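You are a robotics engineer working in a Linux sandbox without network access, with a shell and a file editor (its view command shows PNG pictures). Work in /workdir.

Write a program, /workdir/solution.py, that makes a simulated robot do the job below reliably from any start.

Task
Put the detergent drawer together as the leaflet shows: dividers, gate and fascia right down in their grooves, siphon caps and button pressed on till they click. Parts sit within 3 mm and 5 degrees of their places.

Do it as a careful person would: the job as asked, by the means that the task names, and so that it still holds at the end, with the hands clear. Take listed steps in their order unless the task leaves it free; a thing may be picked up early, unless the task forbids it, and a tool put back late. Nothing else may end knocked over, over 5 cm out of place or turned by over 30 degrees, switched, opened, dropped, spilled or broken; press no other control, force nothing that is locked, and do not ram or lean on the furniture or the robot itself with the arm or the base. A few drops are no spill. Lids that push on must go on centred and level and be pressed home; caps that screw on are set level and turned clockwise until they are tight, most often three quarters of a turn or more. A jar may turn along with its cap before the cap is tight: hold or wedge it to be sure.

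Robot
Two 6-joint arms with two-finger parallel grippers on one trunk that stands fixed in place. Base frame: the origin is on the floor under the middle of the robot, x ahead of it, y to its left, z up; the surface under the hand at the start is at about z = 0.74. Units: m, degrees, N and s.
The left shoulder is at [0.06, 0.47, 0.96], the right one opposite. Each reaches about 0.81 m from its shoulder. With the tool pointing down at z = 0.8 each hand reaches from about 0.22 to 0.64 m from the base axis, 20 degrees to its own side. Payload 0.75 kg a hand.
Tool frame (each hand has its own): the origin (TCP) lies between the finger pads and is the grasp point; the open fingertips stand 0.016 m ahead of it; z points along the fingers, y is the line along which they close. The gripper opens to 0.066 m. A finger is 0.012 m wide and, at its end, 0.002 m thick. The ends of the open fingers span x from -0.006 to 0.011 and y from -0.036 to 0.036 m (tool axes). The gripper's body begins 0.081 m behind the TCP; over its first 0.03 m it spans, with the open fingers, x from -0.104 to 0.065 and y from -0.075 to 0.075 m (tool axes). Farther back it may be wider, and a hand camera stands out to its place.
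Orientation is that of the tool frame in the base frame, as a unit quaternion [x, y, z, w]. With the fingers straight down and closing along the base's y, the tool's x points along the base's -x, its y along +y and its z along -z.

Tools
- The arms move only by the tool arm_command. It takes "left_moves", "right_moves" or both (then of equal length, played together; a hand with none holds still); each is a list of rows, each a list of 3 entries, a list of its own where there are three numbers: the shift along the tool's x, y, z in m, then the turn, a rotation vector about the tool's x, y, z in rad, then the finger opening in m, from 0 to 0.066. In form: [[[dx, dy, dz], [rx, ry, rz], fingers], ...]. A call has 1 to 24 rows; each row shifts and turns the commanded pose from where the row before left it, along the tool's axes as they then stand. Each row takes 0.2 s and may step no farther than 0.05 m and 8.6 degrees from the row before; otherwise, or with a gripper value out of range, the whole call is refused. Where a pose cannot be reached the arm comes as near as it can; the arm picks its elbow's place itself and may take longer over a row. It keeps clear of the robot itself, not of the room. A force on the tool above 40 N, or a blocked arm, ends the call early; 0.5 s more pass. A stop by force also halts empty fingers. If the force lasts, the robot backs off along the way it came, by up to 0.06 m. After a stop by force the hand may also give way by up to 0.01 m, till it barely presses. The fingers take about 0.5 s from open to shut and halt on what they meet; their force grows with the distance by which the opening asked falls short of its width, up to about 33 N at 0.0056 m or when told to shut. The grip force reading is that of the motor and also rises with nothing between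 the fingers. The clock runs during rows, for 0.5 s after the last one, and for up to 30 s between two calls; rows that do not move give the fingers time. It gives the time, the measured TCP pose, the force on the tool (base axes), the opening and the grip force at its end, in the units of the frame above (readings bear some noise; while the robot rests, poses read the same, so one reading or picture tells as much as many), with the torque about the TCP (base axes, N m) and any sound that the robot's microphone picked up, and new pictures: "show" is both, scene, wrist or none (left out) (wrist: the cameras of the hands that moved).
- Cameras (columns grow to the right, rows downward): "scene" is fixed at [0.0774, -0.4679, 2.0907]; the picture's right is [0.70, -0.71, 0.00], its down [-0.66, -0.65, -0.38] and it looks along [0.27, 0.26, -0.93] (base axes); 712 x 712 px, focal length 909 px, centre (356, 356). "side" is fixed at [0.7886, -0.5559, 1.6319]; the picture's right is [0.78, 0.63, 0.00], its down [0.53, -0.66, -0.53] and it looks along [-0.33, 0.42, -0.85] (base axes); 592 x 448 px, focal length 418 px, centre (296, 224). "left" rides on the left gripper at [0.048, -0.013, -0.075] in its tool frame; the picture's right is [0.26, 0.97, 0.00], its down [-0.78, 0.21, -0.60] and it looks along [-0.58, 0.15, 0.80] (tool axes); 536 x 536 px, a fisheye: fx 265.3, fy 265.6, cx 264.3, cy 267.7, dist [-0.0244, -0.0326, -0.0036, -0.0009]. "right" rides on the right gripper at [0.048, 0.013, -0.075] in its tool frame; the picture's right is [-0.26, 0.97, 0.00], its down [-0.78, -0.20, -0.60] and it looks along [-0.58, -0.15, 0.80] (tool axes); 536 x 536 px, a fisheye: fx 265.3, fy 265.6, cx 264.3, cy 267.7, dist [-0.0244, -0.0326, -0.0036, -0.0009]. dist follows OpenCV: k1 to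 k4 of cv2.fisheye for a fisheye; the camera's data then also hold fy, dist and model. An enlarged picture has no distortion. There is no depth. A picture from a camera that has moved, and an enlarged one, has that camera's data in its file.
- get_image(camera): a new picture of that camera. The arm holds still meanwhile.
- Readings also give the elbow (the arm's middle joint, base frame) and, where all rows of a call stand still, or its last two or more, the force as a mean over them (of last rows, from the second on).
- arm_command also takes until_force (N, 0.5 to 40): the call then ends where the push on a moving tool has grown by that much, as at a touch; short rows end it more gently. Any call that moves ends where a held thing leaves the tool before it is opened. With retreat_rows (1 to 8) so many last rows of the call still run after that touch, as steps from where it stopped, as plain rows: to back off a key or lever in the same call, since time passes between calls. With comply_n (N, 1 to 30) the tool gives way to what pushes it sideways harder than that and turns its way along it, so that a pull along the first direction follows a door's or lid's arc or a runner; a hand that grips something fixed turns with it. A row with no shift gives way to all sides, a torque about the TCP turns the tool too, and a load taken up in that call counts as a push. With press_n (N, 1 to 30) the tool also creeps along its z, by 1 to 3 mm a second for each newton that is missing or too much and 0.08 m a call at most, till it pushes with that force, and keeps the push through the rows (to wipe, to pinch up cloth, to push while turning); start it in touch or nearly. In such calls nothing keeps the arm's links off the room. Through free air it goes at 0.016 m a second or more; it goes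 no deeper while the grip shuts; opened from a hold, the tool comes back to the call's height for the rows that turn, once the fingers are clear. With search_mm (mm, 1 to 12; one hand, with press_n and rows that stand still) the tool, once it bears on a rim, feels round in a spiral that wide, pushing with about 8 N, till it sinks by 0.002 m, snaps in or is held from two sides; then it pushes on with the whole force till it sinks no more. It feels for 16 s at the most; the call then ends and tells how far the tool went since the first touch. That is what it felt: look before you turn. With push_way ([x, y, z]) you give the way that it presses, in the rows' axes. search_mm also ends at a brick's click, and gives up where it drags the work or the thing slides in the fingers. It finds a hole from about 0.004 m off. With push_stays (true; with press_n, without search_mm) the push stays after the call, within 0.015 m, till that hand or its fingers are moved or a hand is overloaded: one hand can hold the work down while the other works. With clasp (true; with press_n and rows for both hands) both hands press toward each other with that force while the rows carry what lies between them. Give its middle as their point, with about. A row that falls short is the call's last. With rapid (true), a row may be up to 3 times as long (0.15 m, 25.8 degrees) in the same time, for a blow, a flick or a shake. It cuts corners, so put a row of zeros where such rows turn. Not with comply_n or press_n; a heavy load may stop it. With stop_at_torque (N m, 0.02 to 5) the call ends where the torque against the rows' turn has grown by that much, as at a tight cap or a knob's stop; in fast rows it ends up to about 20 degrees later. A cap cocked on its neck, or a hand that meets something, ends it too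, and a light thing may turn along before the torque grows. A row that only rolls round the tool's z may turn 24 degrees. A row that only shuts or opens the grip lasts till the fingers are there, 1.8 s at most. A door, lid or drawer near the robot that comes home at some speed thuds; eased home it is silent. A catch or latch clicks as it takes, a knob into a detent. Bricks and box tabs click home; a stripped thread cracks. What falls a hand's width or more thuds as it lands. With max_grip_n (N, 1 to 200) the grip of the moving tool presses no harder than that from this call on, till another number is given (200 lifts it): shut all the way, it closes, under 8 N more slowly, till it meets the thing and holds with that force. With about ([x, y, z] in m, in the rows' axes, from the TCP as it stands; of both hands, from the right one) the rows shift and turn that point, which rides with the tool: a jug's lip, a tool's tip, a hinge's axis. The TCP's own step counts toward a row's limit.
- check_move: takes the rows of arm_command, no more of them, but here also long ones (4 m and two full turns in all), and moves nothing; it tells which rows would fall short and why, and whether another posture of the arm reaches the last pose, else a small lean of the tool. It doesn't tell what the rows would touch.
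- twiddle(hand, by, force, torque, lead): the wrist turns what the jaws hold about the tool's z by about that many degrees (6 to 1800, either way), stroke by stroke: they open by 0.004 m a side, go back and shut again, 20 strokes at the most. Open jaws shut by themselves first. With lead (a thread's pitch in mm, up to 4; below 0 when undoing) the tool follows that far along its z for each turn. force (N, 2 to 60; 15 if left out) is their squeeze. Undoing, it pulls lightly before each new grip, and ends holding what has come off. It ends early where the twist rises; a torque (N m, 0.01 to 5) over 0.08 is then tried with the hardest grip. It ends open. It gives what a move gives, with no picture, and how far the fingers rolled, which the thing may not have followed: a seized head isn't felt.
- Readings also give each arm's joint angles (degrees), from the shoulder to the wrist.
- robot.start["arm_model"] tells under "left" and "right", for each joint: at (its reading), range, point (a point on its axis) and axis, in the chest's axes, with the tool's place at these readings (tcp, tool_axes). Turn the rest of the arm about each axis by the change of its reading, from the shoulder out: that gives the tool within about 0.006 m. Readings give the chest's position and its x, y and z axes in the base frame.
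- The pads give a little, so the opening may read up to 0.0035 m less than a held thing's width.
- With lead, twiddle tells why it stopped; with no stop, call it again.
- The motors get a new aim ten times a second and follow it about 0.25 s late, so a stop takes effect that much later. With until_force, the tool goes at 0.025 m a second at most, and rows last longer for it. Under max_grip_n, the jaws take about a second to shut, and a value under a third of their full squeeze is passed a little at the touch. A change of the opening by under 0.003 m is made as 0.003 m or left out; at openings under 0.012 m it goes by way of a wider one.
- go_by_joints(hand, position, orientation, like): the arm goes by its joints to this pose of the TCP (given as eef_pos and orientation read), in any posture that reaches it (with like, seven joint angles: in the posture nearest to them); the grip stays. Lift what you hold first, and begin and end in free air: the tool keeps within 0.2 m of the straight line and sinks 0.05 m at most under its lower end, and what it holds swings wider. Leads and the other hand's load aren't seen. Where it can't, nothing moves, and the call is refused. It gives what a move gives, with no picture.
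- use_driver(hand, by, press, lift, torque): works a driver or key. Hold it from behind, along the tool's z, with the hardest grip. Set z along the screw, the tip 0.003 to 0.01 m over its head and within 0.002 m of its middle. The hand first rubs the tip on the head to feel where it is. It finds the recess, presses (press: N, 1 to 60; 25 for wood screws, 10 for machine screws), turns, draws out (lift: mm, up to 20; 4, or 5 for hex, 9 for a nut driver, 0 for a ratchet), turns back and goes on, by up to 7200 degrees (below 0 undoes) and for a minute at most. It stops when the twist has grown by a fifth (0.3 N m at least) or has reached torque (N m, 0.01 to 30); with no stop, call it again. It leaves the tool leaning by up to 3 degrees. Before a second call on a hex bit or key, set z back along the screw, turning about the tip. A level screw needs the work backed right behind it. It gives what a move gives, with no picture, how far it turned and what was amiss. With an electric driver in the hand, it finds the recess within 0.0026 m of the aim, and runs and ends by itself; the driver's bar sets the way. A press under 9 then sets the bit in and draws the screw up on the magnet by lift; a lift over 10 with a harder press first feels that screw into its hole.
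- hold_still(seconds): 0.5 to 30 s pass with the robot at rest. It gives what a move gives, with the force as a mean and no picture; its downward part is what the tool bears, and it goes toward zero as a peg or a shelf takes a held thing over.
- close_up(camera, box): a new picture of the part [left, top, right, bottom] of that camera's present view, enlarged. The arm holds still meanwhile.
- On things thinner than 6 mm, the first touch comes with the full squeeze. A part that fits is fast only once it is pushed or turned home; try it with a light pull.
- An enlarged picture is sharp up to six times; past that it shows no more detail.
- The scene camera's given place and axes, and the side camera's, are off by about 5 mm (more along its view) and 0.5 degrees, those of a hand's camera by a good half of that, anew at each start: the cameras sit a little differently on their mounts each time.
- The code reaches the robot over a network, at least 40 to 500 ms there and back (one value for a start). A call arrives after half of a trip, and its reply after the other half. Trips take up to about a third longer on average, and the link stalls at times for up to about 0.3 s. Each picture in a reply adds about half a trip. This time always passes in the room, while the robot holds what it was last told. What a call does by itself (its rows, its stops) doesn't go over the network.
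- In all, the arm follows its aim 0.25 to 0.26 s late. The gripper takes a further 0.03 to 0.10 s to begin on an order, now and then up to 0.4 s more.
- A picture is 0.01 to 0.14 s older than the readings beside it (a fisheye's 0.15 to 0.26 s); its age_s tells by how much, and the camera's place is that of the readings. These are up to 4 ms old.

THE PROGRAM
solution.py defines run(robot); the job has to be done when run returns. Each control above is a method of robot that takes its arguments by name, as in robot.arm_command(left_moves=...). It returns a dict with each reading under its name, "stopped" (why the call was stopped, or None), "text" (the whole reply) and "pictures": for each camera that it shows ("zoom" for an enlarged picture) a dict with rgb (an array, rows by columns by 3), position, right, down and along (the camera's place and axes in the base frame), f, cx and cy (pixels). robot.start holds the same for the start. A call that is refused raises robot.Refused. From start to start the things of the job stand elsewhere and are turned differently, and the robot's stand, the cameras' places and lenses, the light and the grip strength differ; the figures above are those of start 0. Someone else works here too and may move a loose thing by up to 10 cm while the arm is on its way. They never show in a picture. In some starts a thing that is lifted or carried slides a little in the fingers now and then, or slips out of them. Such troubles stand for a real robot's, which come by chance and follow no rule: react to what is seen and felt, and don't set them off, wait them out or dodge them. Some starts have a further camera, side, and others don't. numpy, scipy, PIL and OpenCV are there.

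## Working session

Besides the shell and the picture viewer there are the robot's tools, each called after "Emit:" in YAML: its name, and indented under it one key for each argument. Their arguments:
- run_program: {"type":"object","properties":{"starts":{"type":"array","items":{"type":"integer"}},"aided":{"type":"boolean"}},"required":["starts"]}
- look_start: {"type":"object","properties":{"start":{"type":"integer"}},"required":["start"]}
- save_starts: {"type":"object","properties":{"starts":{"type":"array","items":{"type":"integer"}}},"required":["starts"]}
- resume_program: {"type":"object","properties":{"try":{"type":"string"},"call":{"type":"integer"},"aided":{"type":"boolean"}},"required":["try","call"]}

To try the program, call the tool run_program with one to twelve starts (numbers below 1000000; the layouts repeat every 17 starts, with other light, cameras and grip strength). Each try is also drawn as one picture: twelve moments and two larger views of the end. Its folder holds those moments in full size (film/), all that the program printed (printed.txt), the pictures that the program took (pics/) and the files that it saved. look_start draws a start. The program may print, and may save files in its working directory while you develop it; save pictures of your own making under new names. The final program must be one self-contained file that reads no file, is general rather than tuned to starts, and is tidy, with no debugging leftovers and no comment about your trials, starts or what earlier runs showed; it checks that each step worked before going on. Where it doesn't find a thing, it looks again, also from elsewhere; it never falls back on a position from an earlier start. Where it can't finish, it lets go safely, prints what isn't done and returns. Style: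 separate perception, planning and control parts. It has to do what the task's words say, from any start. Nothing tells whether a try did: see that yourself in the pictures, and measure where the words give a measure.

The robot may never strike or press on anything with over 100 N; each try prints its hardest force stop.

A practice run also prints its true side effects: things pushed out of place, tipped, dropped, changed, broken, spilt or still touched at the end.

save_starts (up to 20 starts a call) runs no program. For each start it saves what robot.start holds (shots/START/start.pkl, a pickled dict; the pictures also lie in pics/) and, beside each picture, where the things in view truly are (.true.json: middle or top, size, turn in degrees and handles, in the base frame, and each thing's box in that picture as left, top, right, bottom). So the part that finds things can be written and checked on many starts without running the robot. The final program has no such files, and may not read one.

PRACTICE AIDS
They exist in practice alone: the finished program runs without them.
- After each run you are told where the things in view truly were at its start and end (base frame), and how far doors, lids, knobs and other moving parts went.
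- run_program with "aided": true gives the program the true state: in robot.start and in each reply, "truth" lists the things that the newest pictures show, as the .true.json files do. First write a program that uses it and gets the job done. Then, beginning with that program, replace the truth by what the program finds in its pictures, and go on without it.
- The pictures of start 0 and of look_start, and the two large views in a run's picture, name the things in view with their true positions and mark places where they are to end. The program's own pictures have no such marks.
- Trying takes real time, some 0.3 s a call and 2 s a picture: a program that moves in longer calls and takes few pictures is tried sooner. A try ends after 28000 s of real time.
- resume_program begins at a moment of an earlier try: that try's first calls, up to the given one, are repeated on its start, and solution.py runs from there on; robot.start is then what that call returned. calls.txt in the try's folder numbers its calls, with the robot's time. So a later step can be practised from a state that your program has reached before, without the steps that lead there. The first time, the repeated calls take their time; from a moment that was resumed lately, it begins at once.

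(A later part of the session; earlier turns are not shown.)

```bash
cd /workdir && cat src/27_gripper.py src/30_edges.py
```

```text
# ======================================================================================
# The gripper, and the ways it can hold things (millimetres)
# ======================================================================================

WIDEST = 0.066
FINGERTIP = np.array([2.8, 0, 16]) * MM
PADS = np.array([2.8, 0, 9]) * MM
DOWN = np.diag([-1.0, 1.0, -1.0])


def finger_corners(side, half_gap, grown=0.0):
    tip = box((-2.2 - grown, 7.9 + grown), (-grown, 1.65 + grown), (16 + grown,))
    root = box((-22.9 - grown, 20.2 + grown), (5.7 - grown, 27.5 + grown), (-44,))
    return [(x, side * (half_gap + y), z) for x, y, z in tip + root]


def finger_shapes(width):
    """What the fingers hide from the hand's camera."""
    half_gap = max(width / 2 / MM, 0.5) - 0.5
    roots = [box((-25, 27), (side * half_gap, side * (half_gap + 45)), (-65, -41)) for side in (-1, 1)]
    return solids("robot", *(finger_corners(side, half_gap, 0.7) for side in (-1, 1)), *roots)


def lattice(corners, counts):
    """Points on the skin of a warped box, whose corners come in the order that box() gives."""
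    shares = np.stack(np.meshgrid(*(np.linspace(0, 1, n) for n in counts), indexing="ij"), -1).reshape(-1, 3)
    shares = shares[((shares == 0) | (shares == 1)).any(1)]
    weights = [np.where(corner, shares, 1 - shares).prod(1) for corner in itertools.product((0, 1), repeat=3)]
    return np.transpose(weights) @ np.array(corners) * MM


FINGER_POINTS = np.vstack([lattice(finger_corners(side, 0), (19, 5, 2)) for side in (-1, 1)])
FINGER_SIDES = np.repeat([-1.0, 1.0], len(FINGER_POINTS) // 2)
HAND_POINTS = np.vstack([lattice(box((-30, 30), (-62, 62), (-70, -44)), (6, 11, 2)),
                         lattice(box((-35, 45), (-75, 75), (-95, -70)), (7, 13, 2)),
                         lattice(box((45, 66), (-28, 28), (-90, -62)), (3, 6, 3)),
                         lattice(box((-104, -35), (-24, 24), (-135, -88)), (7, 5, 4)),
                         lattice(box((-40, 40), (-40, 40), (-240, -95)), (4, 4, 7))])
HAND_CORNERS = np.array(box((-30, 30), (-62, 0, 62), (-44,)) + box((-35, 45), (-75, 75), (-70,))
                        + box((66, -104), (-26, 26), (-75, -135)) + box((-40, 40), (-40, 40), (-160, -240))
                        + box((3,), (-25, 25), (16, -14))) * MM


def tool_turns(closing, approach, tilts):
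    for tilt, y in itertools.product(tilts, (closing, -closing)):
        z = rot(closing, tilt) @ approach
        yield np.c_[np.cross(y, z), y, z]


def pinches(point, closing, width, inset=8, tilts=np.arange(-45, 46, 7.5), room=13, penalty=0.0):
    """Grips from above whose pads meet at a point, so far in from the fingertips, leaning about the closing line."""
    return [(pose(np.array(point) * MM - R @ (FINGERTIP - Z * inset * MM), R), width * MM, room * MM, penalty, True)
            for R in tool_turns(closing, -Z, tilts)]


def nips(point, closing, width, face, room=13, penalty=1.5, seats=True):
    """Shallow grips on a thing that lies with this face up: the fingertips go no deeper than the point."""
    grips = []
    for R in tool_turns(closing, -face, (0, -30, 30, -37.5, 37.5, -45, 45, -52.5, 52.5)):
        corner = FINGERTIP - 0.005 * X * np.sign(np.round(R[:, 0] @ face, 3))
        grips.append((pose(np.array(point) * MM - R @ corner, R), width * MM, room * MM, penalty, seats))
    return grips


def round_pinches(height, closing, width, inset):
    """Grips from any side on a small thing, and less liked ones for tight spots."""
    tilts = np.arange(-90, 91, 7.5)
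    return (pinches((0, 0, height), closing, width, inset, tilts)
            + pinches((0, 0, height), closing, width, inset - 2, tilts, room=7, penalty=1.2))


ALL_ROUND, BY_15 = np.arange(-180, 180, 7.5), np.arange(-45, 46, 15)
PINCHES = {
    "drawer": [pinches((x, 56.5 * s, 38), Y, 3, tilts=BY_15) for x in (-75, 14, 75) for s in (-1, 1)]
              + [pinches((113.5 * s, y, 38), X, 3, tilts=BY_15) for y in (-28, 28) for s in (-1, 1)],
    "long divider": [pinches((x, 0, 35), Y, 3, 9, penalty=0.5 * (x != 14)) for x in (14, -56, 58)]
                    + [nips((x, 1.9 * s, 32), X, 8.6, s * Y, seats=False) for x, s in GROOVES],
    "short divider": [pinches((0, 0, 35), Y, 3, 9), nips((0, -1.3, 33), X, 53, Y, room=11)],
    "gate": [pinches((0, 0, 42), Y, 3, 9), nips((0, -1.3, 46), X, 22, Y), nips((0, -1.3, 31), X, 53, Y, 11, 2)],
    "cap": [round_pinches(29, Y, 16, 5), pinches((0, 0, 14), Y, 16, 3, (-90, 90), 7, 2),
            pinches((0, 0, 34), Y, 16, 3, np.arange(-90, 91, 15), 7, 2)],
    "cover": [pinches((0, 0, 16), Y, 5.6, 4.5), pinches((0, 0, 17), Y, 5.6, 3.5, penalty=0.3)],
    "button": [round_pinches(20, Y, 22, 4.5), round_pinches(20, X, 16, 4.5),
               nips((2, 0, 19), Y, 22, X, 8, 2), nips((0, 2, 19), X, 16, Y, 8, 2)],
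    "fascia": [pinches((-6, 0, 62), X, 12, 7)]
              + [nips((-5, 58.5 * s, 22), Y, 33, -X, seats=False) for s in (-1, 1)]
              + [nips((1, 62.7 * s, 30), Y, 8.6, X, seats=False) for s in (-1, 1)],
}


class Grips:
    """Tool poses in a thing's frame, the widths they hold, how much wider the fingers come to them,
    how little they are liked, and whether the thing can be put into the drawer with them."""

    def __init__(self, *columns):
        self.columns = columns
        self.poses, self.widths, self.rooms, self.penalties, self.seats = columns

    def __getitem__(self, rows):
        return Grips(*(column[rows] for column in self.columns))

    def __len__(self):
        return len(self.widths)


def gather(grips):
    return Grips(*(np.array(column) for column in zip(*grips)))


GRIPS = {name: gather((twin @ T, *rest) for twin in KINDS[name].twins for family in families for T, *rest in family)
         for name, families in PINCHES.items()}
# ======================================================================================
# Perception: fitting shapes to the edges in pictures
# ======================================================================================

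TONES = ("other", "white", "blue", "green", "orange", "grey", "wood", "peg", "hole", "robot", "finger")
TONE = {name: i for i, name in enumerate(TONES)}
LIGHTNESS = np.array([0.33, 0.95, 0.45, 0.40, 0.50, np.nan, 0.62, 0.33, np.nan, np.nan, 0.05])


class Frame:
    """A pose relative to a parent frame (or the room), with how well it is known."""

    def __init__(self, T, parent=None, spread=None):
        self.T, self.parent = T.copy(), parent
        self.expected, self.information = None, None
        if spread is not None:
            self.expect(spread)

    def expect(self, spread, T=None):
        """Lets fits move the frame; spread is in mm and degrees along its own axes."""
        if T is not None:
            self.T = T.copy()
        sigma = np.asarray(spread, float) * MM_DEG
        self.expected, self.information = self.T.copy(), np.diag(sigma ** -2.0)

    def world(self):
        return self.T if self.parent is None else self.parent.world() @ self.T

    def chain(self):
        return [self] + (self.parent.chain() if self.parent else [])


class Body:
    """Solids that ride on a frame."""

    def __init__(self, solids, frame):
        self.solids, self.frame = solids, frame

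    def middle(self):
        return apply(self.frame.world(), self.solids[0].centre)


class View:
    """One undistorted picture, and the frame of the camera that took it."""

    def __init__(self, picture, frame):
        self.frame, self.f = frame, picture["f"]
        self.centre = np.array([picture["cx"], picture["cy"]]) - 0.5
        self.rgb = picture["rgb"]
        self.image = cv2.GaussianBlur(self.rgb.astype(np.float32), (0, 0), 0.7)
        self.size = np.array(self.rgb.shape[1::-1])
        self.blockers = []

    def project(self, points):
        local = apply(inverse(self.frame.world()), points)
        return local[..., :2] / np.maximum(local[..., 2:], 1e-3) * self.f + self.centre

    def rays(self, pixels):
        plane = (np.asarray(pixels, float) - self.centre) / self.f
        local = np.concatenate([plane, np.ones(plane.shape[:-1] + (1,))], -1)
        return unit(local) @ self.frame.world()[:3, :3].T

    def contains(self, pixels, margin=2):
        return ((pixels >= margin) & (pixels <= self.size - 1 - margin)).all(-1)

    def clip(self, ends, T):
        """The parts of straight lines, given by their ends in the frame T, that lie in the picture."""
        x, y, z = np.moveaxis(apply(inverse(self.frame.world()) @ T, ends), -1, 0)
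        low, high = (4 - self.centre) / self.f, (self.size - 5 - self.centre) / self.f
        a, b = np.stack([z - 0.02, x - low[0] * z, high[0] * z - x, y - low[1] * z, high[1] * z - y]).transpose(2, 0, 1)
        crossing = a / np.where(a == b, 1, a - b)
        shares = np.c_[np.where(a < 0, crossing, 0).max(0), np.where(b < 0, crossing, 1).min(0)]
        inside = (shares[:, 0] < shares[:, 1]) & ((a >= 0) | (b >= 0)).all(0)
        return (ends[:, :1] + shares[..., None] * (ends[:, 1:] - ends[:, :1]))[inside]

    def sample(self, pixels, image=None):
        image = self.image if image is None else image
        grid = pixels.reshape(len(pixels), -1, 2).astype(np.float32)
        values = cv2.remap(image, grid[..., 0], grid[..., 1], cv2.INTER_LINEAR,
                           borderMode=cv2.BORDER_REPLICATE)
        return values.reshape(pixels.shape[:-1] + image.shape[2:])


def cast(bodies, origin, rays):
    """What each ray meets first: distance, tone, surface normal and the body's index."""
    depth = np.full(len(rays), np.inf)
    tone, owner = np.zeros(len(rays), int), np.full(len(rays), -1)
    normal = np.tile(Z, (len(rays), 1))
    for index, body in enumerate(bodies):
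        T = body.frame.world()
        local_origin, local_rays = apply(inverse(T), origin), rays @ T[:3, :3]
        for solid in body.solids:
            towards = solid.centre - local_origin
            slack = towards @ towards - solid.radius ** 2
            close = np.flatnonzero(local_rays @ towards >= np.sqrt(slack) if slack > 0
                                   else np.ones(len(rays), bool))
            if not len(close):
                continue
            t, face = solid.cast(local_origin, local_rays[close])
            nearer = t < depth[close]
            hit = close[nearer]
            depth[hit], tone[hit], owner[hit] = t[nearer], TONE[solid.tone], index
            normal[hit] = solid.normals[face[nearer]] @ T[:3, :3].T
    return depth, tone, normal, owner


def tone_match(tone, colours, lenient=True):
    """How well colours (..., 3) suit the tones of their rows, from 0 to 1; glare washes them out."""
    r, g, b = np.moveaxis(colours + 6.0, -1, 0)
    blue = ramp(b / r, 1.05, 1.4)
    green = ramp(g / np.maximum(r, b), 1.08, 1.3)
    orange = ramp(r / g, 1.5, 1.8) * ramp(r / b, 2.4, 3.2)
    plain = 1 - np.maximum(np.maximum(blue, green), orange)
    pale = ramp(b / r, 0.55, 0.75)
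    glare = lenient * ramp(colours.max(-1), 205, 230)
    by_tone = {"blue": np.maximum(blue, glare * ramp(b / r, 0.98, 1.08)),
               "green": np.maximum(green, glare * ramp(g / np.maximum(r, b), 1.0, 1.1)),
               "orange": np.maximum(orange, glare * ramp(r / g, 1.03, 1.12) * ramp(r / b, 1.25, 1.5)),
               "grey": plain * pale,
               "white": plain * (0.3 + 0.7 * pale) * ramp(g, 35, 70),
               "wood": plain * (1 - ramp(b / r, 0.72, 0.9))}
    match = np.ones(r.shape)
    for name, value in by_tone.items():
        rows = tone == TONE[name]
        match[rows] = value[rows]
    return match


class Edges:
    """Points on the edges of a body that a view should show, and what the view has there."""

    def __init__(self, view, body, bodies, spacing, reach):
        self.view, self.body = view, body
        self._choose_points(spacing)
        if len(self.points):
            self._keep_visible([b for b in bodies if b is not body] + view.blockers, reach)
        if len(self.points):
            self._read_profiles(reach)

    def _choose_points(self, spacing):
        view, T = self.view, self.body.frame.world()
        eye = apply(inverse(T), view.frame.world()[:3, 3])
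        ends = []
        for solid in self.body.solids:
            facing = (solid.normals @ eye > solid.offsets)[solid.edge_faces]
            pair = solid.normals[solid.edge_faces]
            sharp = (pair[:, 0] * pair[:, 1]).sum(1) < 0.85
            ends.append(solid.corners[solid.edges[(facing[:, 0] != facing[:, 1]) | (facing.all(1) & sharp)]])
        ends = view.clip(np.concatenate(ends), T)
        pixels = view.project(apply(T, ends))
        length = norm(pixels[:, 1] - pixels[:, 0], axis=1)
        counts = np.round(np.where(length > 2.5, np.maximum(length / spacing, 1), 0)).astype(int)
        edge = np.repeat(np.arange(len(ends)), counts)
        share = (np.arange(len(edge)) - np.repeat(np.cumsum(counts) - counts, counts) + 0.5) / counts[edge]
        near, far = apply(inverse(view.frame.world()) @ T, ends[edge])[..., 2].T
        along = ends[edge, 1] - ends[edge, 0]
        self.points = ends[edge, 0] + along * (share * near / (share * near + (1 - share) * far))[:, None]
        self.along = unit(along)
        self.weight = np.minimum(length[edge] / counts[edge] / spacing, 1.0)
        self.pixels = view.project(apply(T, self.points))
        tangent = unit(pixels[edge, 1] - pixels[edge, 0])
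        self.normal = np.c_[-tangent[:, 1], tangent[:, 0]]

    def _keep(self, rows):
        for name in ("points", "along", "pixels", "normal", "weight"):
            setattr(self, name, getattr(self, name)[rows])

    def _keep_visible(self, others, reach):
        view, count = self.view, len(self.points)
        eye = view.frame.world()[:3, 3]
        distance = norm(apply(self.body.frame.world(), self.points) - eye, axis=1)
        sides = np.concatenate([self.pixels - 0.25 * self.normal, self.pixels + 0.25 * self.normal])
        depth, tone, normal, owner = (a.reshape((2, count) + a.shape[1:]) for a in
                                      cast([self.body] + others, eye, view.rays(sides)))
        slack = np.maximum(0.4 * MM, 3 * distance / view.f)
        seen = (depth > distance - slack).all(0) & (owner == 0).any(0)
        step = (depth.max(0) > distance + 3 * slack)
        crease = (normal[0] * normal[1]).sum(1) < 0.85
        keep = seen & (step | crease | (tone[0] != tone[1])) & (tone != TONE["robot"]).all(0)
        shade = LIGHTNESS[tone] * (0.6 + 0.4 * np.clip(normal[..., 2], 0, 1))
        contrast = np.nan_to_num(np.log(shade[1] / shade[0]))
        self._keep(keep)
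        self.tones = tone[:, keep]
        self.polarity = np.where(np.abs(contrast) > 0.4, np.sign(contrast), 0)[keep]
        outline = self.tones[0] != self.tones[1]
        self.weight = self.weight * np.where(outline, 1.0, 0.5)
        self.outline = outline

    def _read_profiles(self, reach):
        view = self.view
        self.pitch = max(1.0, reach / 16)
        image = view.image if self.pitch < 1.5 else cv2.GaussianBlur(view.image, (0, 0), 0.5 * self.pitch)
        count = int(np.ceil(reach / self.pitch)) + 2
        offsets = np.arange(-count, count + 1) * self.pitch
        line = self.pixels[:, None] + offsets[:, None] * self.normal[:, None]
        tangent = np.c_[self.normal[:, 1], -self.normal[:, 0]][:, None] * 1.5 * self.pitch
        back, middle, ahead = (view.sample(line + k * tangent, image) for k in (-1, 0, 1))
        colours = (back + middle + ahead) / 3
        level = colours.mean(2)
        scale = 25.0 + (level[:, 1:-3] + level[:, 3:-1]) / 2
        change = (colours[:, 3:-1] - colours[:, 1:-3]) / scale[..., None]
        lengthwise = norm((ahead - back)[:, 2:-2], axis=2) / scale / 1.5
        strength = np.maximum(norm(change, axis=2) - 1.5 * lengthwise, 0)
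        wrong_way = change.sum(2) * self.polarity[:, None] < 0
        suits = (tone_match(self.tones[0], colours[:, :-4]) * tone_match(self.tones[1], colours[:, 4:]))
        for side, beyond in ((0, colours[:, 4:]), (1, colours[:, :-4])):
            vivid = np.isin(self.tones[side], [TONE[t] for t in ("blue", "green", "orange")]) & self.outline
            suits *= 1 - 0.8 * vivid[:, None] * tone_match(self.tones[side], beyond, False) ** 2 * (self.pitch > 1.5)
            wrong_way[vivid] = False
        slope = norm(colours[:, 3:-1] - colours[:, 1:-3], axis=2)
        left, centre, right = slope[:, :-2], slope[:, 1:-1], slope[:, 2:]
        peak = (centre > left) & (centre >= right)
        fine = 0.5 * (left - right) / np.minimum(left - 2 * centre + right, -1e-6)
        quality = strength ** 2 / (strength ** 2 + 0.12 ** 2) * (0.1 + 0.9 * suits)
        quality = (quality * np.where(wrong_way, 0.1, 1) * view.contains(line[:, 2:-2]))[:, 1:-1] * peak
        best = np.argsort(-quality, axis=1)[:, :5]
        self.quality = np.take_along_axis(quality, best, 1)
        self.found = np.take_along_axis(offsets[3:-3] + self.pitch * np.clip(fine, -0.5, 0.5), best, 1)

    def offsets(self, T=None):
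        """How far the points now lie, along their normals, from where they were laid out."""
        T = self.body.frame.world() if T is None else T
        return ((self.view.project(apply(T, self.points)) - self.pixels) * self.normal).sum(1)

    def pull(self, sigma):
        """For each point: how far its edge is away in pixels, and how much that is to be trusted."""
        miss = self.found - self.offsets()[:, None]
        belief = self.quality * np.exp(-0.5 * (miss / sigma) ** 2)
        total = belief.sum(1) + 1e-9
        return (belief * miss).sum(1) / total, self.weight * total / (total + 0.15)

    def support(self, sigma=1.0):
        """For each point, from 0 to 1, how clearly the picture has an edge right there."""
        miss = self.found - self.offsets()[:, None]
        return (self.quality * np.exp(-0.5 * (miss / sigma) ** 2)).max(1)

    def jacobian(self, frame):
        """Change of the offsets with a nudge of the frame."""
        sign = (frame in self.body.frame.chain()) - (frame in self.view.frame.chain())
        if not sign:
            return np.zeros((len(self.points), 6))
        camera, F = self.view.frame.world(), frame.world()
        world = apply(self.body.frame.world(), self.points)
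        local = apply(inverse(camera), world)
        depth = np.maximum(local[:, 2:], 1e-3)
        gradient = np.c_[self.normal, -(self.normal * local[:, :2]).sum(1, keepdims=True) / depth]
        gradient = (gradient * self.view.f / depth) @ camera[:3, :3].T @ F[:3, :3]
        return sign * np.c_[gradient, np.cross(apply(inverse(F), world), gradient)]


def lay_out(views, targets, others, spacing, reach):
    """Edges of all targets in all views; reach is in metres at the target."""
    result = []
    for view, body in itertools.product(views, targets):
        distance = norm(body.middle() - view.frame.world()[:3, 3])
        pixels = float(np.clip(reach * view.f / distance, 4, 110))
        edges = Edges(view, body, dict.fromkeys([*targets, *others]), spacing, pixels)
        if len(edges.points):
            edges.reach = pixels
            result.append(edges)
    return result


def improve(groups, frames, pulls):
    """One Gauss-Newton step of the frames; pulls holds each group's misses and their weights."""
    size = 6 * len(frames)
    information, gradient = np.zeros((size, size)), np.zeros(size)
    for edges, (miss, weight) in zip(groups, pulls):
        J = np.hstack([edges.jacobian(frame) for frame in frames])
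        information += (J * weight[:, None]).T @ J
        gradient += J.T @ (weight * miss)
    for k, frame in enumerate(frames):
        block = slice(6 * k, 6 * k + 6)
        information[block, block] += frame.information
        gradient[block] -= frame.information @ difference(frame.expected, frame.T)
    for frame, step in zip(frames, np.linalg.solve(information, gradient).reshape(-1, 6)):
        frame.T = nudged(frame.T, step)
    return information


def settle(groups, frames, shares):
    """Draws the edges onto what was found, over a shrinking range."""
    for share in shares:
        pulls = []
        for edges in groups:
            sigma = max(share * edges.reach, 0.9 * edges.pitch)
            miss, trust = edges.pull(sigma)
            pulls.append((miss, trust / (sigma ** 2 * max(1.0, trust.sum() / 60))))
        information = improve(groups, frames, pulls)
    return information


def sweep(view, groups, reach, roll, count=3):
    """The best few shifts, turns and scalings in the picture of all these edges together."""
    pixels, normal, weight = (np.concatenate([getattr(g, name) for g in groups]) for name in ("pixels", "normal", "weight"))
    centre, chosen = pixels.mean(0), slice(None, None, len(pixels) // 250 + 1)
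    pixels, normal, weight = pixels[chosen] - centre, normal[chosen], weight[chosen]
    cell = max(reach / 30, 2.0)
    span, size = int(reach / cell) + 1, np.percentile(norm(pixels, axis=1), 80)
    small = cv2.resize(np.log(view.image + 25), None, fx=1 / cell, fy=1 / cell, interpolation=cv2.INTER_AREA)
    across, down = (cv2.Sobel(small, cv2.CV_32F, k, 1 - k) / 4 for k in (1, 0))
    maps = np.array([norm(across * np.cos(a) + down * np.sin(a), axis=2) for a in np.arange(8) * np.pi / 8])
    maps = np.maximum(maps - np.roll(maps, 4, 0), 0)
    maps = ndimage.gaussian_filter(maps / (maps + 0.15), (0, 0.8, 0.8))
    margin = 2 * span + 2
    maps = np.pad(maps, ((0, 0), (margin, margin), (margin, margin)), constant_values=maps.mean())
    turns = int(np.radians(roll) * size / cell / 2)
    found = []
    for angle, scale in itertools.product(np.arange(-turns, turns + 1) * 2 * cell / size, (0.95, 1, 1.05)):
        M = scale * np.array([[np.cos(angle), -np.sin(angle)], [np.sin(angle), np.cos(angle)]])
        cells = np.round((pixels @ M.T + centre + 0.5) / cell - 0.5).astype(int) + margin - span
        cells = np.clip(cells, 0, np.array(maps.shape[:0:-1]) - 2 * span - 1)
        bins = np.round((np.arctan2(normal[:, 1], normal[:, 0]) + angle) * 8 / np.pi).astype(int) % 8
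        total = sum(w * maps[k, y:y + 2 * span + 1, x:x + 2 * span + 1] for (x, y), k, w in zip(cells, bins, weight))
        for _ in range(count):
            _, best, _, at = cv2.minMaxLoc(total)
            cv2.circle(total, at, 3, 0.0, -1)
            found.append((best, M, (np.array(at) - span) * cell))
    kept = []
    for _, M, shift in sorted(found, key=lambda match: -match[0]):
        if len(kept) < count and all(norm(shift - s) + size * norm(M - N, 2) > 4 * cell for N, s in kept):
            kept.append((M, shift))
    return [[((g.pixels - centre) @ (M - np.eye(2)).T + shift) for g in groups] for M, shift in kept], cell


def search(view, targets, frames, others, reach, roll):
    """Like fit, for edges that may lie far off: up to reach (m at the targets) and roll (degrees)."""
    groups = lay_out([view], targets, others, 11, 0)
    start, best = [frame.T for frame in frames], None
    if not groups:
        return
    distance = np.median([norm(g.body.middle() - view.frame.world()[:3, 3]) for g in groups])
    matches, cell = sweep(view, groups, min(reach * view.f / distance, 250), roll)
    for moves in matches:
        for frame, T in zip(frames, start):
            frame.T = T
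        for _ in range(4):
            improve(groups, frames, [((move * g.normal).sum(1) - g.offsets(), g.weight / (4 * cell) ** 2)
                                     for g, move in zip(groups, moves)])
        outcome = fit([view], targets, frames, others, 3 * cell * distance / view.f, 0.002)
        merit = sum(outcome.merit(target) for target in targets)
        if best is None or merit > best[0]:
            best = merit, [frame.T for frame in frames]
    for frame, T in zip(frames, best[1]):
        frame.T = T


def fit(views, targets, frames, others=(), reach=0.004, finest=0.0011):
    """Moves the frames till the targets' edges lie on those of the views, coarse to fine."""
    reaches = [reach]
    while reaches[-1] > finest:
        reaches.append(reaches[-1] / 2.5)
    for r in reaches:
        groups = lay_out(views, targets, others, 7 if r == reaches[-1] else 11, r)
        information = settle(groups, frames, (0.5, 0.5, 0.4, 0.3, 0.25, 0.2, 0.15, 0.15))
    return Fit(groups, frames, information)


class Fit:
    """The outcome of a fit."""

    def __init__(self, groups, frames, information):
        self.groups, self.frames = groups, frames
        self.covariance = np.linalg.inv(information)

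    def _tally(self, body, chosen):
        rows = [(g.weight * chosen(g), g.support(1.2 * g.pitch)) for g in self.groups if g.body is body]
        return sum(weight.sum() for weight, _ in rows), sum(weight @ support for weight, support in rows)

    def amount(self, body):
        return self._tally(body, lambda edges: 1)[0]

    def score(self, body, chosen=lambda edges: 1):
        """The share of the body's expected edges, or of some chosen ones, that the pictures bear out."""
        amount, met = self._tally(body, chosen)
        return met / (amount + 3)

    def merit(self, body):
        """Edges borne out less edges missed: for choosing between rival poses."""
        return (self.score(body) - 0.22) * (self.amount(body) + 3)

    def spread(self, frame):
        k = 6 * self.frames.index(frame)
        return np.sqrt(np.diag(self.covariance)[k:k + 6]) / MM_DEG
```

```bash
cd /workdir && cat src/35_calibration.py src/40_cameras.py src/45_survey.py
```

```text
class Calibration:
    """Learns where a tool truly is, given its readings, from what its camera sees.

    The error is a sum of joint offsets, offsets fixed in the room and in the tool, a part that
    drifts as the posture changes, and play, which any small move may change.
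    """

    STEADY = np.r_[np.radians([1.0, 1.2, 1.5, 3.0, 3.0, 3.0]), [0.012, 0.012, 0.008], np.radians([0.7] * 3),
                   np.full(3, 0.003), np.radians([0.7] * 3)]
    DRIFT = np.r_[np.full(3, 0.0018), np.radians([0.6] * 3)]
    PLAY = np.r_[np.full(3, 0.0006), np.radians([0.3] * 3)]

    def __init__(self, kinematics, q):
        self.kinematics, self.q = kinematics, q
        self.state = np.zeros(30)
        self.covariance = np.diag(np.r_[self.STEADY, self.DRIFT, self.PLAY] ** 2)

    def _fading(self, q):
        way = np.degrees(norm(q - self.q))
        return np.r_[np.ones(18), np.full(6, np.exp(-way / 60)), np.full(6, np.exp(-way / 1.5))]

    def _basis(self, q):
        R = self.kinematics.forward(q)[:3, :3]
        room = np.kron(np.eye(2), R.T)
        J = self.kinematics.jacobian(q)
        return np.hstack([J, room, np.eye(6), room, room])

    def error(self, q):
        return self._basis(q) @ (self.state * self._fading(q))

    def true_pose(self, q):
        return nudged(self.kinematics.forward(q), self.error(q))

    def joints_for(self, T):
        """The joint readings at which the tool truly stands at T."""
        q = self.kinematics.solve(T)
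        for _ in range(5):
            q = self.kinematics.solve(T @ inverse(nudged(np.eye(4), self.error(q))))
        return q

    def move_to(self, q):
        fading = self._fading(q)
        fresh = np.r_[np.zeros(18), self.DRIFT, self.PLAY] ** 2 * (1 - fading ** 2)
        self.state = self.state * fading
        self.covariance = self.covariance * np.outer(fading, fading) + np.diag(fresh)
        self.q = q

    def uncertainty(self):
        A = self._basis(self.q)
        return A @ self.covariance @ A.T

    def learn(self, T, covariance):
        """Takes in a fit of the tool's pose that began from this calibration's own belief."""
        A, prior = self._basis(self.q), self.uncertainty()
        gain = self.covariance @ A.T @ np.linalg.inv(prior)
        self.state = self.state + gain @ (difference(self.kinematics.forward(self.q), T) - A @ self.state)
        self.covariance = self.covariance - 0.97 * gain @ (prior - covariance) @ gain.T
# ======================================================================================
# Perception: cameras
# ======================================================================================

def camera_pose(picture):
    u, _, vt = np.linalg.svd(np.c_[picture["right"], picture["down"], picture["along"]])
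    return pose(picture["position"], u @ vt)


class FixedCamera:
    """A camera in the room; stitches enlarged pictures into one sharp view of a region."""

    def __init__(self, robot, name):
        self.robot, self.name = robot, name
        self.frame = Frame(camera_pose(robot.start["pictures"][name]), spread=(4, 4, 9, 0.4, 0.4, 0.1))

    def view(self, region, zoom=3):
        """A view of the convex region spanned by these points."""
        picture = self.robot.get_image(camera=self.name)["pictures"][self.name]
        whole = View(picture, self.frame)
        wanted = np.zeros(whole.rgb.shape[:2], np.uint8)
        cv2.fillConvexPoly(wanted, cv2.convexHull(np.round(whole.project(region)).astype(np.int32)), 1)
        canvas = cv2.resize(whole.rgb, None, fx=zoom, fy=zoom, interpolation=cv2.INTER_CUBIC).astype(np.float32)
        sharp = dict(f=picture["f"] * zoom, cx=picture["cx"] * zoom, cy=picture["cy"] * zoom)
        width, height = whole.size // zoom + 2
        rows = np.flatnonzero(wanted.any(1))
        for top in self._starts(rows, height, whole.size[1]):
            columns = np.flatnonzero(wanted[top:top + height].any(0))
            for left in self._starts(columns, width, whole.size[0]):
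                part = [int(v) for v in (left, top, left + width, top + height)]
                self._paste(canvas, sharp, self.robot.close_up(camera=self.name, box=part)["pictures"]["zoom"])
        return View(dict(sharp, rgb=canvas), self.frame)

    @staticmethod
    def _starts(indices, size, limit):
        if not len(indices):
            return []
        count = (indices[-1] - indices[0]) // size + 1
        first = (indices[0] + indices[-1] + 1 - count * size) // 2
        return np.clip(first + size * np.arange(count), 0, limit - size)

    @staticmethod
    def _paste(canvas, camera, tile):
        """Lays a tile on the canvas; a tile that is exposed for longer only adds its fine detail."""
        scale = camera["f"] / tile["f"]
        corner = np.array([camera["cx"], camera["cy"]]) - scale * np.array([tile["cx"], tile["cy"]])
        low = np.maximum(np.ceil(corner), 0).astype(int)
        high = np.minimum(corner + scale * np.array(tile["rgb"].shape[1::-1]), canvas.shape[1::-1]).astype(int)
        warp = np.c_[np.eye(2) * scale, corner - low + (scale - 1) / 2]
        patch = cv2.warpAffine(tile["rgb"].astype(np.float32), warp, tuple(int(v) for v in high - low),
                               flags=cv2.INTER_CUBIC, borderMode=cv2.BORDER_REPLICATE)
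        old = canvas[low[1]:high[1], low[0]:high[0]]
        patch = np.maximum(patch, 0) + 1
        gain = np.median((old[::5, ::5] + 1) / patch[::5, ::5], axis=(0, 1))
        if gain.mean() < 1:
            gain = cv2.GaussianBlur(old + 1, (0, 0), 3) / cv2.GaussianBlur(patch, (0, 0), 3)
        old[:] = patch * gain


class HandCamera:
    """The fisheye on a gripper; it is used through its enlarged, undistorted pictures."""

    FIELD = 190

    def __init__(self, robot, side, tool_frame, reading):
        self.robot, self.side = robot, side
        self.lens = robot.start["pictures"][side]
        self.nominal = inverse(reading) @ camera_pose(self.lens)
        self.frame = Frame(self.nominal, tool_frame, spread=(3, 3, 3, 0.35, 0.35, 0.35))

    def _fisheye(self, points):
        local = apply(inverse(self.frame.world()), points)
        angle = np.minimum(np.arctan2(norm(local[:, :2], axis=1), local[:, 2]), 1.2)[:, None]
        radius = angle * (1 + (self.lens["dist"] * angle ** np.array([2, 4, 6, 8])).sum(1, keepdims=True))
        return unit(local[:, :2]) * radius * self.lens["f"]

    def view(self, points, width):
        """A view that takes in these points as far as it can."""
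        pixels = np.clip(self._fisheye(points), -270, 270)
        half = np.clip(np.ptp(pixels, axis=0).max() / 2 + 30, 50, self.FIELD)
        middle = (pixels.min(0) + pixels.max(0)) / 2
        while norm(np.abs(middle) + half) > self.FIELD * np.sqrt(2) + 1:
            middle, half = middle * 0.97, max(half * 0.99, 50)
        middle = middle + (self.lens["cx"], self.lens["cy"])
        part = [int(v) for v in np.clip(np.r_[middle - half, middle + half], 0, 535)]
        picture = self.robot.close_up(camera=self.side, box=part)["pictures"]["zoom"]
        view = View(picture, self.frame)
        view.blockers = [Body(finger_shapes(width), self.frame.parent)]
        return view

    def find_mount(self, views, widths):
        """Places the camera on the tool by the outlines of the fingers in these views."""
        tool, groups = self.frame.parent, []
        for reach in (0.009, 0.005, 0.002, 0.001):
            groups = []
            for view, width in zip(views, widths):
                view.blockers = []
                fingers = Body(solids("finger", *(finger_corners(side, width / 2 / MM) for side in (-1, 1))), tool)
                for edges in lay_out([view], [fingers], [], 6, reach):
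                    edges.weight = edges.weight * edges.outline * (edges.points[:, 2] > -0.02)
                    groups.append(edges)
            settle(groups, [self.frame], (0.5, 0.5, 0.4, 0.3, 0.2, 0.15))
        score = sum((g.weight * g.support(1.5)).sum() for g in groups) / sum(g.weight.sum() for g in groups)
        note("mount", self.side, round(score, 2), difference(self.nominal, self.frame.T) / MM_DEG)  #DEV
        if score < 0.4:
            self.frame.T = self.nominal
        return score >= 0.4
# ======================================================================================
# Perception: finding the things on the table
# ======================================================================================

class Thing(Body):
    """One of the things of the job, and where it is believed to be."""

    def __init__(self, name, T):
        self.name, self.kind = name, KINDS[name]
        super().__init__(self.kind.solids, Frame(T))
        self.seated, self.held, self.may_seat, self.ends_known, self.score = False, False, True, False, 0.0

    def pose(self):
        return self.frame.world()

    def middle(self):
        return apply(self.pose(), self.kind.centre)

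    def corners(self):
        return apply(self.pose(), self.kind.corners)

    def attach(self, parent, T):
        self.frame.parent, self.frame.T = parent, T.copy()

    def loosen(self, shift, tilt, lift, turn):
        """Lets fits move it about its middle: mm sideways, degrees of tilt, mm up, degrees round z."""
        self.loosen_about(pose(self.middle()), (shift, shift, lift, tilt, tilt, turn))

    def loosen_about(self, pivot, spread):
        """Lets fits move it, by so many mm and degrees, along and about the axes of a pose."""
        self.frame.expect(np.ones(6))
        R, arm = pivot[:3, :3].T @ self.pose()[:3, :3], apply(inverse(self.pose()), pivot[:3, 3])
        at_pivot = np.block([[R, R @ np.cross(np.eye(3), arm).T], [np.zeros((3, 3)), R]])
        self.frame.information = at_pivot.T @ np.diag((np.array(spread) * MM_DEG) ** -2.0) @ at_pivot

    def lies(self):
        return self.frame.parent is None and abs(self.pose()[2, 2]) < 0.8

    def square_up(self):
        """A round thing that lies is rolled, in the mind only, till its y is level."""
        if self.kind.turns > 4 and self.lies():
            self.frame.T = self.frame.T @ pose(rotation=rot(Z, heading(self.pose()[2, :2])))


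def ground(boards, points):
    """Height of the table, or of a board on it, under each point."""
    height = np.full(len(points), TABLE)
    for board in boards:
        local = apply(inverse(board.pose()), points)
        height[(np.abs(local[:, :2]) < board.solids[0].corners.max(0)[:2]).all(1)] = TABLE + BOARD
    return height


def come_to_rest(kind, T, boards):
    """T set down on the table and the boards; over a board's edge it tips."""
    points, middle = apply(T, kind.skin), apply(T, kind.centre)
    floor = ground(boards, points)
    if floor.min() < floor.max():
        sunk = np.c_[points[:, :2] - middle[:2], floor - points[:, 2]]
        planes = ConvexHull(sunk, qhull_options="QJ").equations
        planes = planes[planes[:, 2] > 0.8]
        if len(planes):
            normal = planes[np.argmin(-planes[:, 3] / planes[:, 2]), :3]
            T = turned(T, exp_rot(np.cross(Z, normal)), middle)
            points = apply(T, kind.skin)
    return shifted(T, Z * (ground(boards, points) - points[:, 2]).max())


class Chart:
    """A view laid flat on the table, with a map of where it shows each tone."""

    LOW, HIGH, CELL = np.array([0.1, -0.75]), np.array([0.95, 0.65]), 0.001

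    def __init__(self, view):
        self.eye = view.frame.world()[:3, 3]
        x, y = np.meshgrid(*(np.arange(a, b, self.CELL) for a, b in zip(self.LOW, self.HIGH)))
        points = np.stack([x, y, np.full_like(x, TABLE + BOARD)], -1)
        pixels = view.project(points)
        self.seen = view.contains(pixels) & (apply(inverse(view.frame.world()), points)[..., 2] > 0.02)
        r, g, b = np.moveaxis(view.sample(pixels) + 6, -1, 0)
        warm = self.seen & (b < 0.8 * r) & (g < 0.95 * r) & (b > 0.4 * r)
        wood = np.median((b / r)[warm]) if warm.any() else 0.65
        blue, green = ramp(b / r, 1.2, 1.45), ramp(g / np.maximum(r, b), 1.06, 1.2)
        pale = ramp(b / r / wood, 1.1, 1.25) * (1 - blue) * (1 - green)
        table = self._table(warm & (pale < 0.5), x, y)
        light = np.log(g / np.median(g[table]))
        self.light = light.astype(np.float32)
        maps = {"blue": blue, "green": green, "orange": ramp(r / g, 1.35, 1.65) * ramp(r / b * wood, 1.7, 2.1),
                "white": pale * ramp(light, -0.6, 0.1), "grey": pale * (1 - ramp(light, 0.5, 0.8)),
                "yellow": ramp(g / b * wood, 1.4, 1.7) * ramp(g / r, 0.7, 0.75)}
        self.maps = {tone: (values * (table if tone in ("white", "grey") else self.seen)).astype(np.float32)
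                     for tone, values in maps.items()}

    def _table(self, wooden, x, y):
        """The cells of the table top; notes the line x = edge[0] + edge[1] * y of its near edge."""
        wooden = cv2.morphologyEx(wooden.astype(np.uint8), cv2.MORPH_OPEN, np.ones((15, 15), np.uint8))
        outlines = cv2.findContours(wooden, cv2.RETR_EXTERNAL, cv2.CHAIN_APPROX_SIMPLE)[0]
        self.edge = np.array([self.LOW[0], 0.0])
        if not outlines:
            return self.seen
        outline = max(outlines, key=cv2.contourArea)
        table = cv2.drawContours(np.zeros(wooden.shape, np.uint8), [outline], 0, 1, -1)
        rows = np.flatnonzero(table.any(1))[::10]
        line = stats.siegelslopes(x[rows, table[rows].argmax(1)], y[rows, 0])
        if abs(line.slope) < 0.1:
            self.edge = np.array([line.intercept, line.slope])
        cv2.fillConvexPoly(table, cv2.convexHull(outline), 1)
        return (table > 0) & self.seen & (x > self.edge[0] + self.edge[1] * y + 0.004)

    def cells(self, points):
        """Where points show on the chart, as column and row."""
        share = (TABLE + BOARD - self.eye[2]) / np.minimum(points[:, 2:] - self.eye[2], -0.02)
        return (self.eye[:2] + share * (points[:, :2] - self.eye[:2]) - self.LOW) / self.CELL

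    def point(self, cell, height):
        flat = np.r_[self.LOW + np.asarray(cell) * self.CELL, TABLE + BOARD]
        return self.eye + (flat - self.eye) * (height - self.eye[2]) / (flat[2] - self.eye[2])

    def strike_out(self, body, margin=4, tones=None):
        corners = apply(body.frame.world(), np.concatenate([solid.corners for solid in body.solids]))
        hull = cv2.convexHull(np.round(self.cells(corners)).astype(np.int32))
        for values in map(self.maps.get, tones or self.maps):
            cv2.fillConvexPoly(values, hull, 0.0)
            cv2.polylines(values, [hull], True, 0.0, 2 * margin)

    def blobs(self, tone, least, count=4):
        """The cells of the largest patches of a tone."""
        mask = cv2.morphologyEx((self.maps[tone] > 0.5).astype(np.uint8), cv2.MORPH_CLOSE, np.ones((5, 5), np.uint8))
        _, labels, sizes, _ = cv2.connectedComponentsWithStats(mask)
        order = 1 + np.argsort(-sizes[1:, cv2.CC_STAT_AREA])[:count]
        return [np.argwhere(labels == k)[:, ::-1] for k in order if sizes[k, cv2.CC_STAT_AREA] >= least]

    def cloth(self):
        """A body that surely holds the yellow cloth, if there is one."""
        for cells in self.blobs("yellow", 8000, 1):
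            outline = cv2.approxPolyDP(cv2.convexHull(cells.astype(np.int32)), 4, True)[:, 0]
            rim = [self.point(cell, TABLE + 0.015) for cell in outline]
            middle = np.mean(rim, 0)
            corners = [p + Z * h for p in rim for h in (-0.015, 0.02)] + [(p + middle) / 2 + Z * 0.07 for p in rim]
            return Body([Solid(np.array(corners) / MM, "other")], Frame(np.eye(4)))

    def board_guesses(self, kind, count):
        """Flat poses at which the board's outline runs along a step up in brightness."""
        step = 3
        light = cv2.resize(self.light, None, fx=1 / step, fy=1 / step, interpolation=cv2.INTER_AREA)
        side = int(norm(light.shape))
        a, b = np.round(kind.corners.max(0)[:2] / self.CELL / step).astype(int)
        found = []
        for yaw in np.arange(0, 180, 1.5):
            warp = cv2.getRotationMatrix2D((light.shape[1] / 2, light.shape[0] / 2), yaw, 1)
            warp[:, 2] += (side - np.array(light.shape[::-1])) / 2
            upright = cv2.warpAffine(light, warp, (side, side))
            quality = 0
            for axis, half, length in ((1, a, (1, 2 * b)), (0, b, (2 * a, 1))):
                rise = np.roll(upright, -1, axis) - np.roll(upright, 1, axis)
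                for sense in (1, -1):
                    quality = quality + np.roll(cv2.blur(np.clip(sense * rise / 0.25, -0.3, 1), length), sense * half, axis)
            for _ in range(2):
                _, best, _, at = cv2.minMaxLoc(quality)
                cv2.circle(quality, at, int(a), 0.0, -1)
                cell = cv2.invertAffineTransform(warp) @ np.r_[at, 1] * step + (step - 1) / 2
                found.append((best / 4, flat_pose(*self.point(cell, TABLE + BOARD)[:2], TABLE, yaw)))
        return self._distinct(kind, sorted(found, key=lambda guess: -guess[0]), count)

    def leaflet_guesses(self):
        """Poses that put the leaflet's foot on a side of the largest white patch."""
        found = []
        for cells in self.blobs("white", 20000, 1):
            hull = cv2.approxPolyDP(cv2.convexHull(cells.astype(np.int32)), 6, True)[:, 0]
            hull = np.array([self.point(cell, TABLE) for cell in hull])
            for a, b in zip(hull, np.roll(hull, -1, 0)):
                inward = unit(np.cross(Z, b - a))
                inward *= np.sign(inward @ (hull.mean(0) - a))
                if norm(b - a) > 0.15 and inward[0] > 0.5:
                    for foot in (a + 0.21 * unit(b - a), b - 0.21 * unit(b - a)):
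                        found.append(pose(foot + 0.096 * inward, np.c_[np.cross(inward, Z), inward, Z]))
        return found

    def guesses(self, kind, boards, count):
        """Resting poses whose outline best matches the map of the thing's tone."""
        step = 1 if kind.radius < 0.05 else 2
        values = cv2.resize(self.maps[kind.tone], None, fx=1 / step, fy=1 / step, interpolation=cv2.INTER_AREA)
        half = int(1.25 * kind.radius / self.CELL / step) + 6
        values = cv2.copyMakeBorder(values, 2 * half, 2 * half, 2 * half, 2 * half, cv2.BORDER_CONSTANT)
        found = []
        for cells in self.blobs(kind.tone, 1500 * kind.radius):
            low, high = cells.min(0) // step, cells.max(0) // step + 1
            window = values[low[1] + half:high[1] + 3 * half, low[0] + half:high[0] + 3 * half]
            spot = self.point(cells.mean(0), TABLE + BOARD)
            floor = ground(boards, spot[None])[0]
            for rest in kind.rests:
                span = 360 / (kind.turns if rest[2, 2] > 0.5 else 1)
                for yaw in np.arange(0, span, min(0.25 / kind.radius, 10)):
                    T = kind.resting(rot(Z, yaw) @ rest, *spot[:2], floor)
                    middle = apply(T, kind.centre)
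                    template = self._template(kind, T, self.cells(middle[None])[0], step, half)
                    _, best, _, at = cv2.minMaxLoc(cv2.matchTemplate(window, template, cv2.TM_CCORR))
                    there = self.point((low + at) * step + (step - 1) / 2, middle[2])
                    found.append((best, shifted(T, there - middle)))
        return self._distinct(kind, sorted(found, key=lambda guess: -guess[0]), count)

    def _template(self, kind, T, centre, step, half):
        """Rewards the tone within the thing's outline, most on its top, and none of it around."""
        whole, top = np.zeros((2, 2 * half + 1, 2 * half + 1), np.uint8)
        summit = apply(T, kind.corners)[:, 2].max()
        for solid in kind.solids:
            corners = apply(T, solid.corners)
            for mask, points in ((whole, corners), (top, corners[corners[:, 2] > summit - 0.013])):
                if len(points):
                    cells = (self.cells(points) - centre) / step + half
                    cv2.fillConvexPoly(mask, cv2.convexHull(np.round(cells * 8).astype(np.int32)), 1, shift=3)
        around = cv2.dilate(whole, np.ones((7, 7), np.uint8)) - whole
        return sum(weight * mask / max(mask.sum(), 1)
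                   for weight, mask in ((0.5, whole), (0.5, top), (-1.0, around))).astype(np.float32)

    @staticmethod
    def _distinct(kind, ranked, count):
        kept = []
        for quality, T in ranked:
            if len(kept) == count or quality < max(0.12, 0.6 * ranked[0][0]):
                break
            if all(gap(T, other)[1] > 25 or gap(T, other)[0] > 0.6 * kind.radius for other in kept):
                kept.append(T)
        return kept


def best_fit(views, thing, guesses, others, reach=0.006, riders=()):
    """Tries the thing at each guess and leaves it at the best; tells that one's score."""
    best, bodies = (-np.inf, 0.0, thing.frame.T), [thing, *riders]
    for T in guesses:
        thing.frame.T = T
        if thing.name in FURNITURE:
            thing.loosen(15, 0.05, 0.05, 5)
        else:
            thing.loosen(8, 3, 1, 8)
        outcome = fit(views, bodies, [thing.frame], others, reach)
        merit = sum(map(outcome.merit, bodies))
        if merit > best[0]:
            best = (merit, outcome.score(thing), thing.frame.T)
    thing.frame.T = best[2]
    return best[1]


def rivals(thing, boards):
    """Poses of a loose part that look much like its present one: levelled, end for end, rolled over."""
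    T, middle = thing.pose(), thing.middle()
    poses = [T] if thing.ends_known else [T, turned(T, rot(Z, 180), middle)]
    if thing.name == "button":
        poses += [turned(P, rot(P[:3, 2], 90), middle) for P in poses]
    return [come_to_rest(thing.kind, turned(P, level(P), middle), boards) for P in poses]


def tell_ends(view, cap):
    """Settles which end of a lying cap is the open one, if the view shows the face of either."""
    T, eye = cap.pose(), view.frame.world()[:3, 3]
    for height, outward in ((0, -1), (40, 1)):
        middle, rim = (apply(T, np.array(lathe([(radius, height)])) * MM) for radius in (2, 5.8))
        if outward * unit(eye - middle[0]) @ T[:3, 2] < 0.27 or not view.contains(view.project(rim)).all():
            continue
        middle, rim = (view.sample(view.project(points)[None]) for points in (middle, rim))
        ratio = np.median(middle[..., 1]) / max(np.median(rim[..., 1]), 1)
        note("cap end", height, round(ratio, 2), tone_match(np.array([TONE["green"]]), rim).mean().round(2))  #DEV
        if tone_match(np.array([TONE["green"]]), rim).mean() > 0.75 and not 0.6 < ratio < 0.82:
            cap.ends_known = True
            if (ratio < 0.6) != (height == 0):
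                cap.frame.T = turned(T, rot(Z, 180), cap.middle())
            return


def find(name, view, chart, known):
    """The thing of that name which the view shows beside the known ones, or None."""
    kind, boards = KINDS[name], [t for t in known if t.kind.tone == "wood"]
    if name == "leaflet":
        guesses = chart.leaflet_guesses()
    elif kind.tone == "wood":
        guesses = chart.board_guesses(kind, 3)
    elif name == "drawer":
        guesses = [shifted(T, Z * (TABLE - T[2, 3])) for T in chart.guesses(kind, boards, 4)]
    else:
        guesses = [come_to_rest(kind, T, boards) for T in chart.guesses(kind, boards, 4)]
    if name in ("short divider", "gate"):
        guesses += [board.pose() @ flat_pose(x * MM, y * MM, BOARD, 90) for board in boards
                    if board.name == "divider board" for x, y in RAILS]
    guesses = [T for T in guesses if all(norm(apply(T, kind.centre) - t.middle()) > 0.3 * kind.radius
                                         for t in known if t.kind.tone != "wood" or kind.tone == "wood")]
    if not guesses:
        return None
    thing = Thing(name, guesses[0])
    best_fit([view], thing, guesses, known, 0.012 if name in FURNITURE else 0.005)
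    T, middle = thing.pose(), thing.middle()
    turns = (0, 90, 180, 270) if kind.tone == "wood" else (0,) if name == "leaflet" else (0, 180)
    twins = [turned(T, rot(Z, turn), middle) for turn in turns]
    if name not in FURNITURE:
        twins = [T] + rivals(thing, boards)
    thing.score = best_fit([view], thing, twins, known, 0.012 if kind.tone == "wood" else 0.004)
    note("find", name, round(thing.score, 2))  #DEV
    return thing if thing.score > (0.1 if name == "leaflet" else 0.27) else None


def find_all(names, view, chart, known):
    """Adds what it finds to the known things; of rivals for a place the clearer one gets it."""
    for _, group in itertools.groupby(names, lambda name: KINDS[name].tone):
        wanted = list(group)
        while wanted:
            found = [find(name, view, chart, known) for name in dict.fromkeys(wanted)]
            wanted = [name for name in wanted if any(thing and thing.name == name for thing in found)]
            fresh = []
            for thing in sorted(filter(None, found), key=lambda thing: -thing.score):
                if all(norm(thing.middle() - t.middle()) > thing.kind.radius + t.kind.radius for t in fresh):
                    fresh.append(thing)
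                    wanted.remove(thing.name)
                    if thing.kind.tone != "wood":
                        chart.strike_out(thing, 15 if thing.name == "leaflet" else 4)
            known += fresh


def level(T):
    """The smallest turn that makes one of T's axes upright."""
    axis = T[:3, np.argmax(np.abs(T[2, :3]))]
    across = np.cross(axis * np.sign(axis[2]), Z)
    return exp_rot(unit(across) * np.arcsin(min(norm(across), 1.0)))
```

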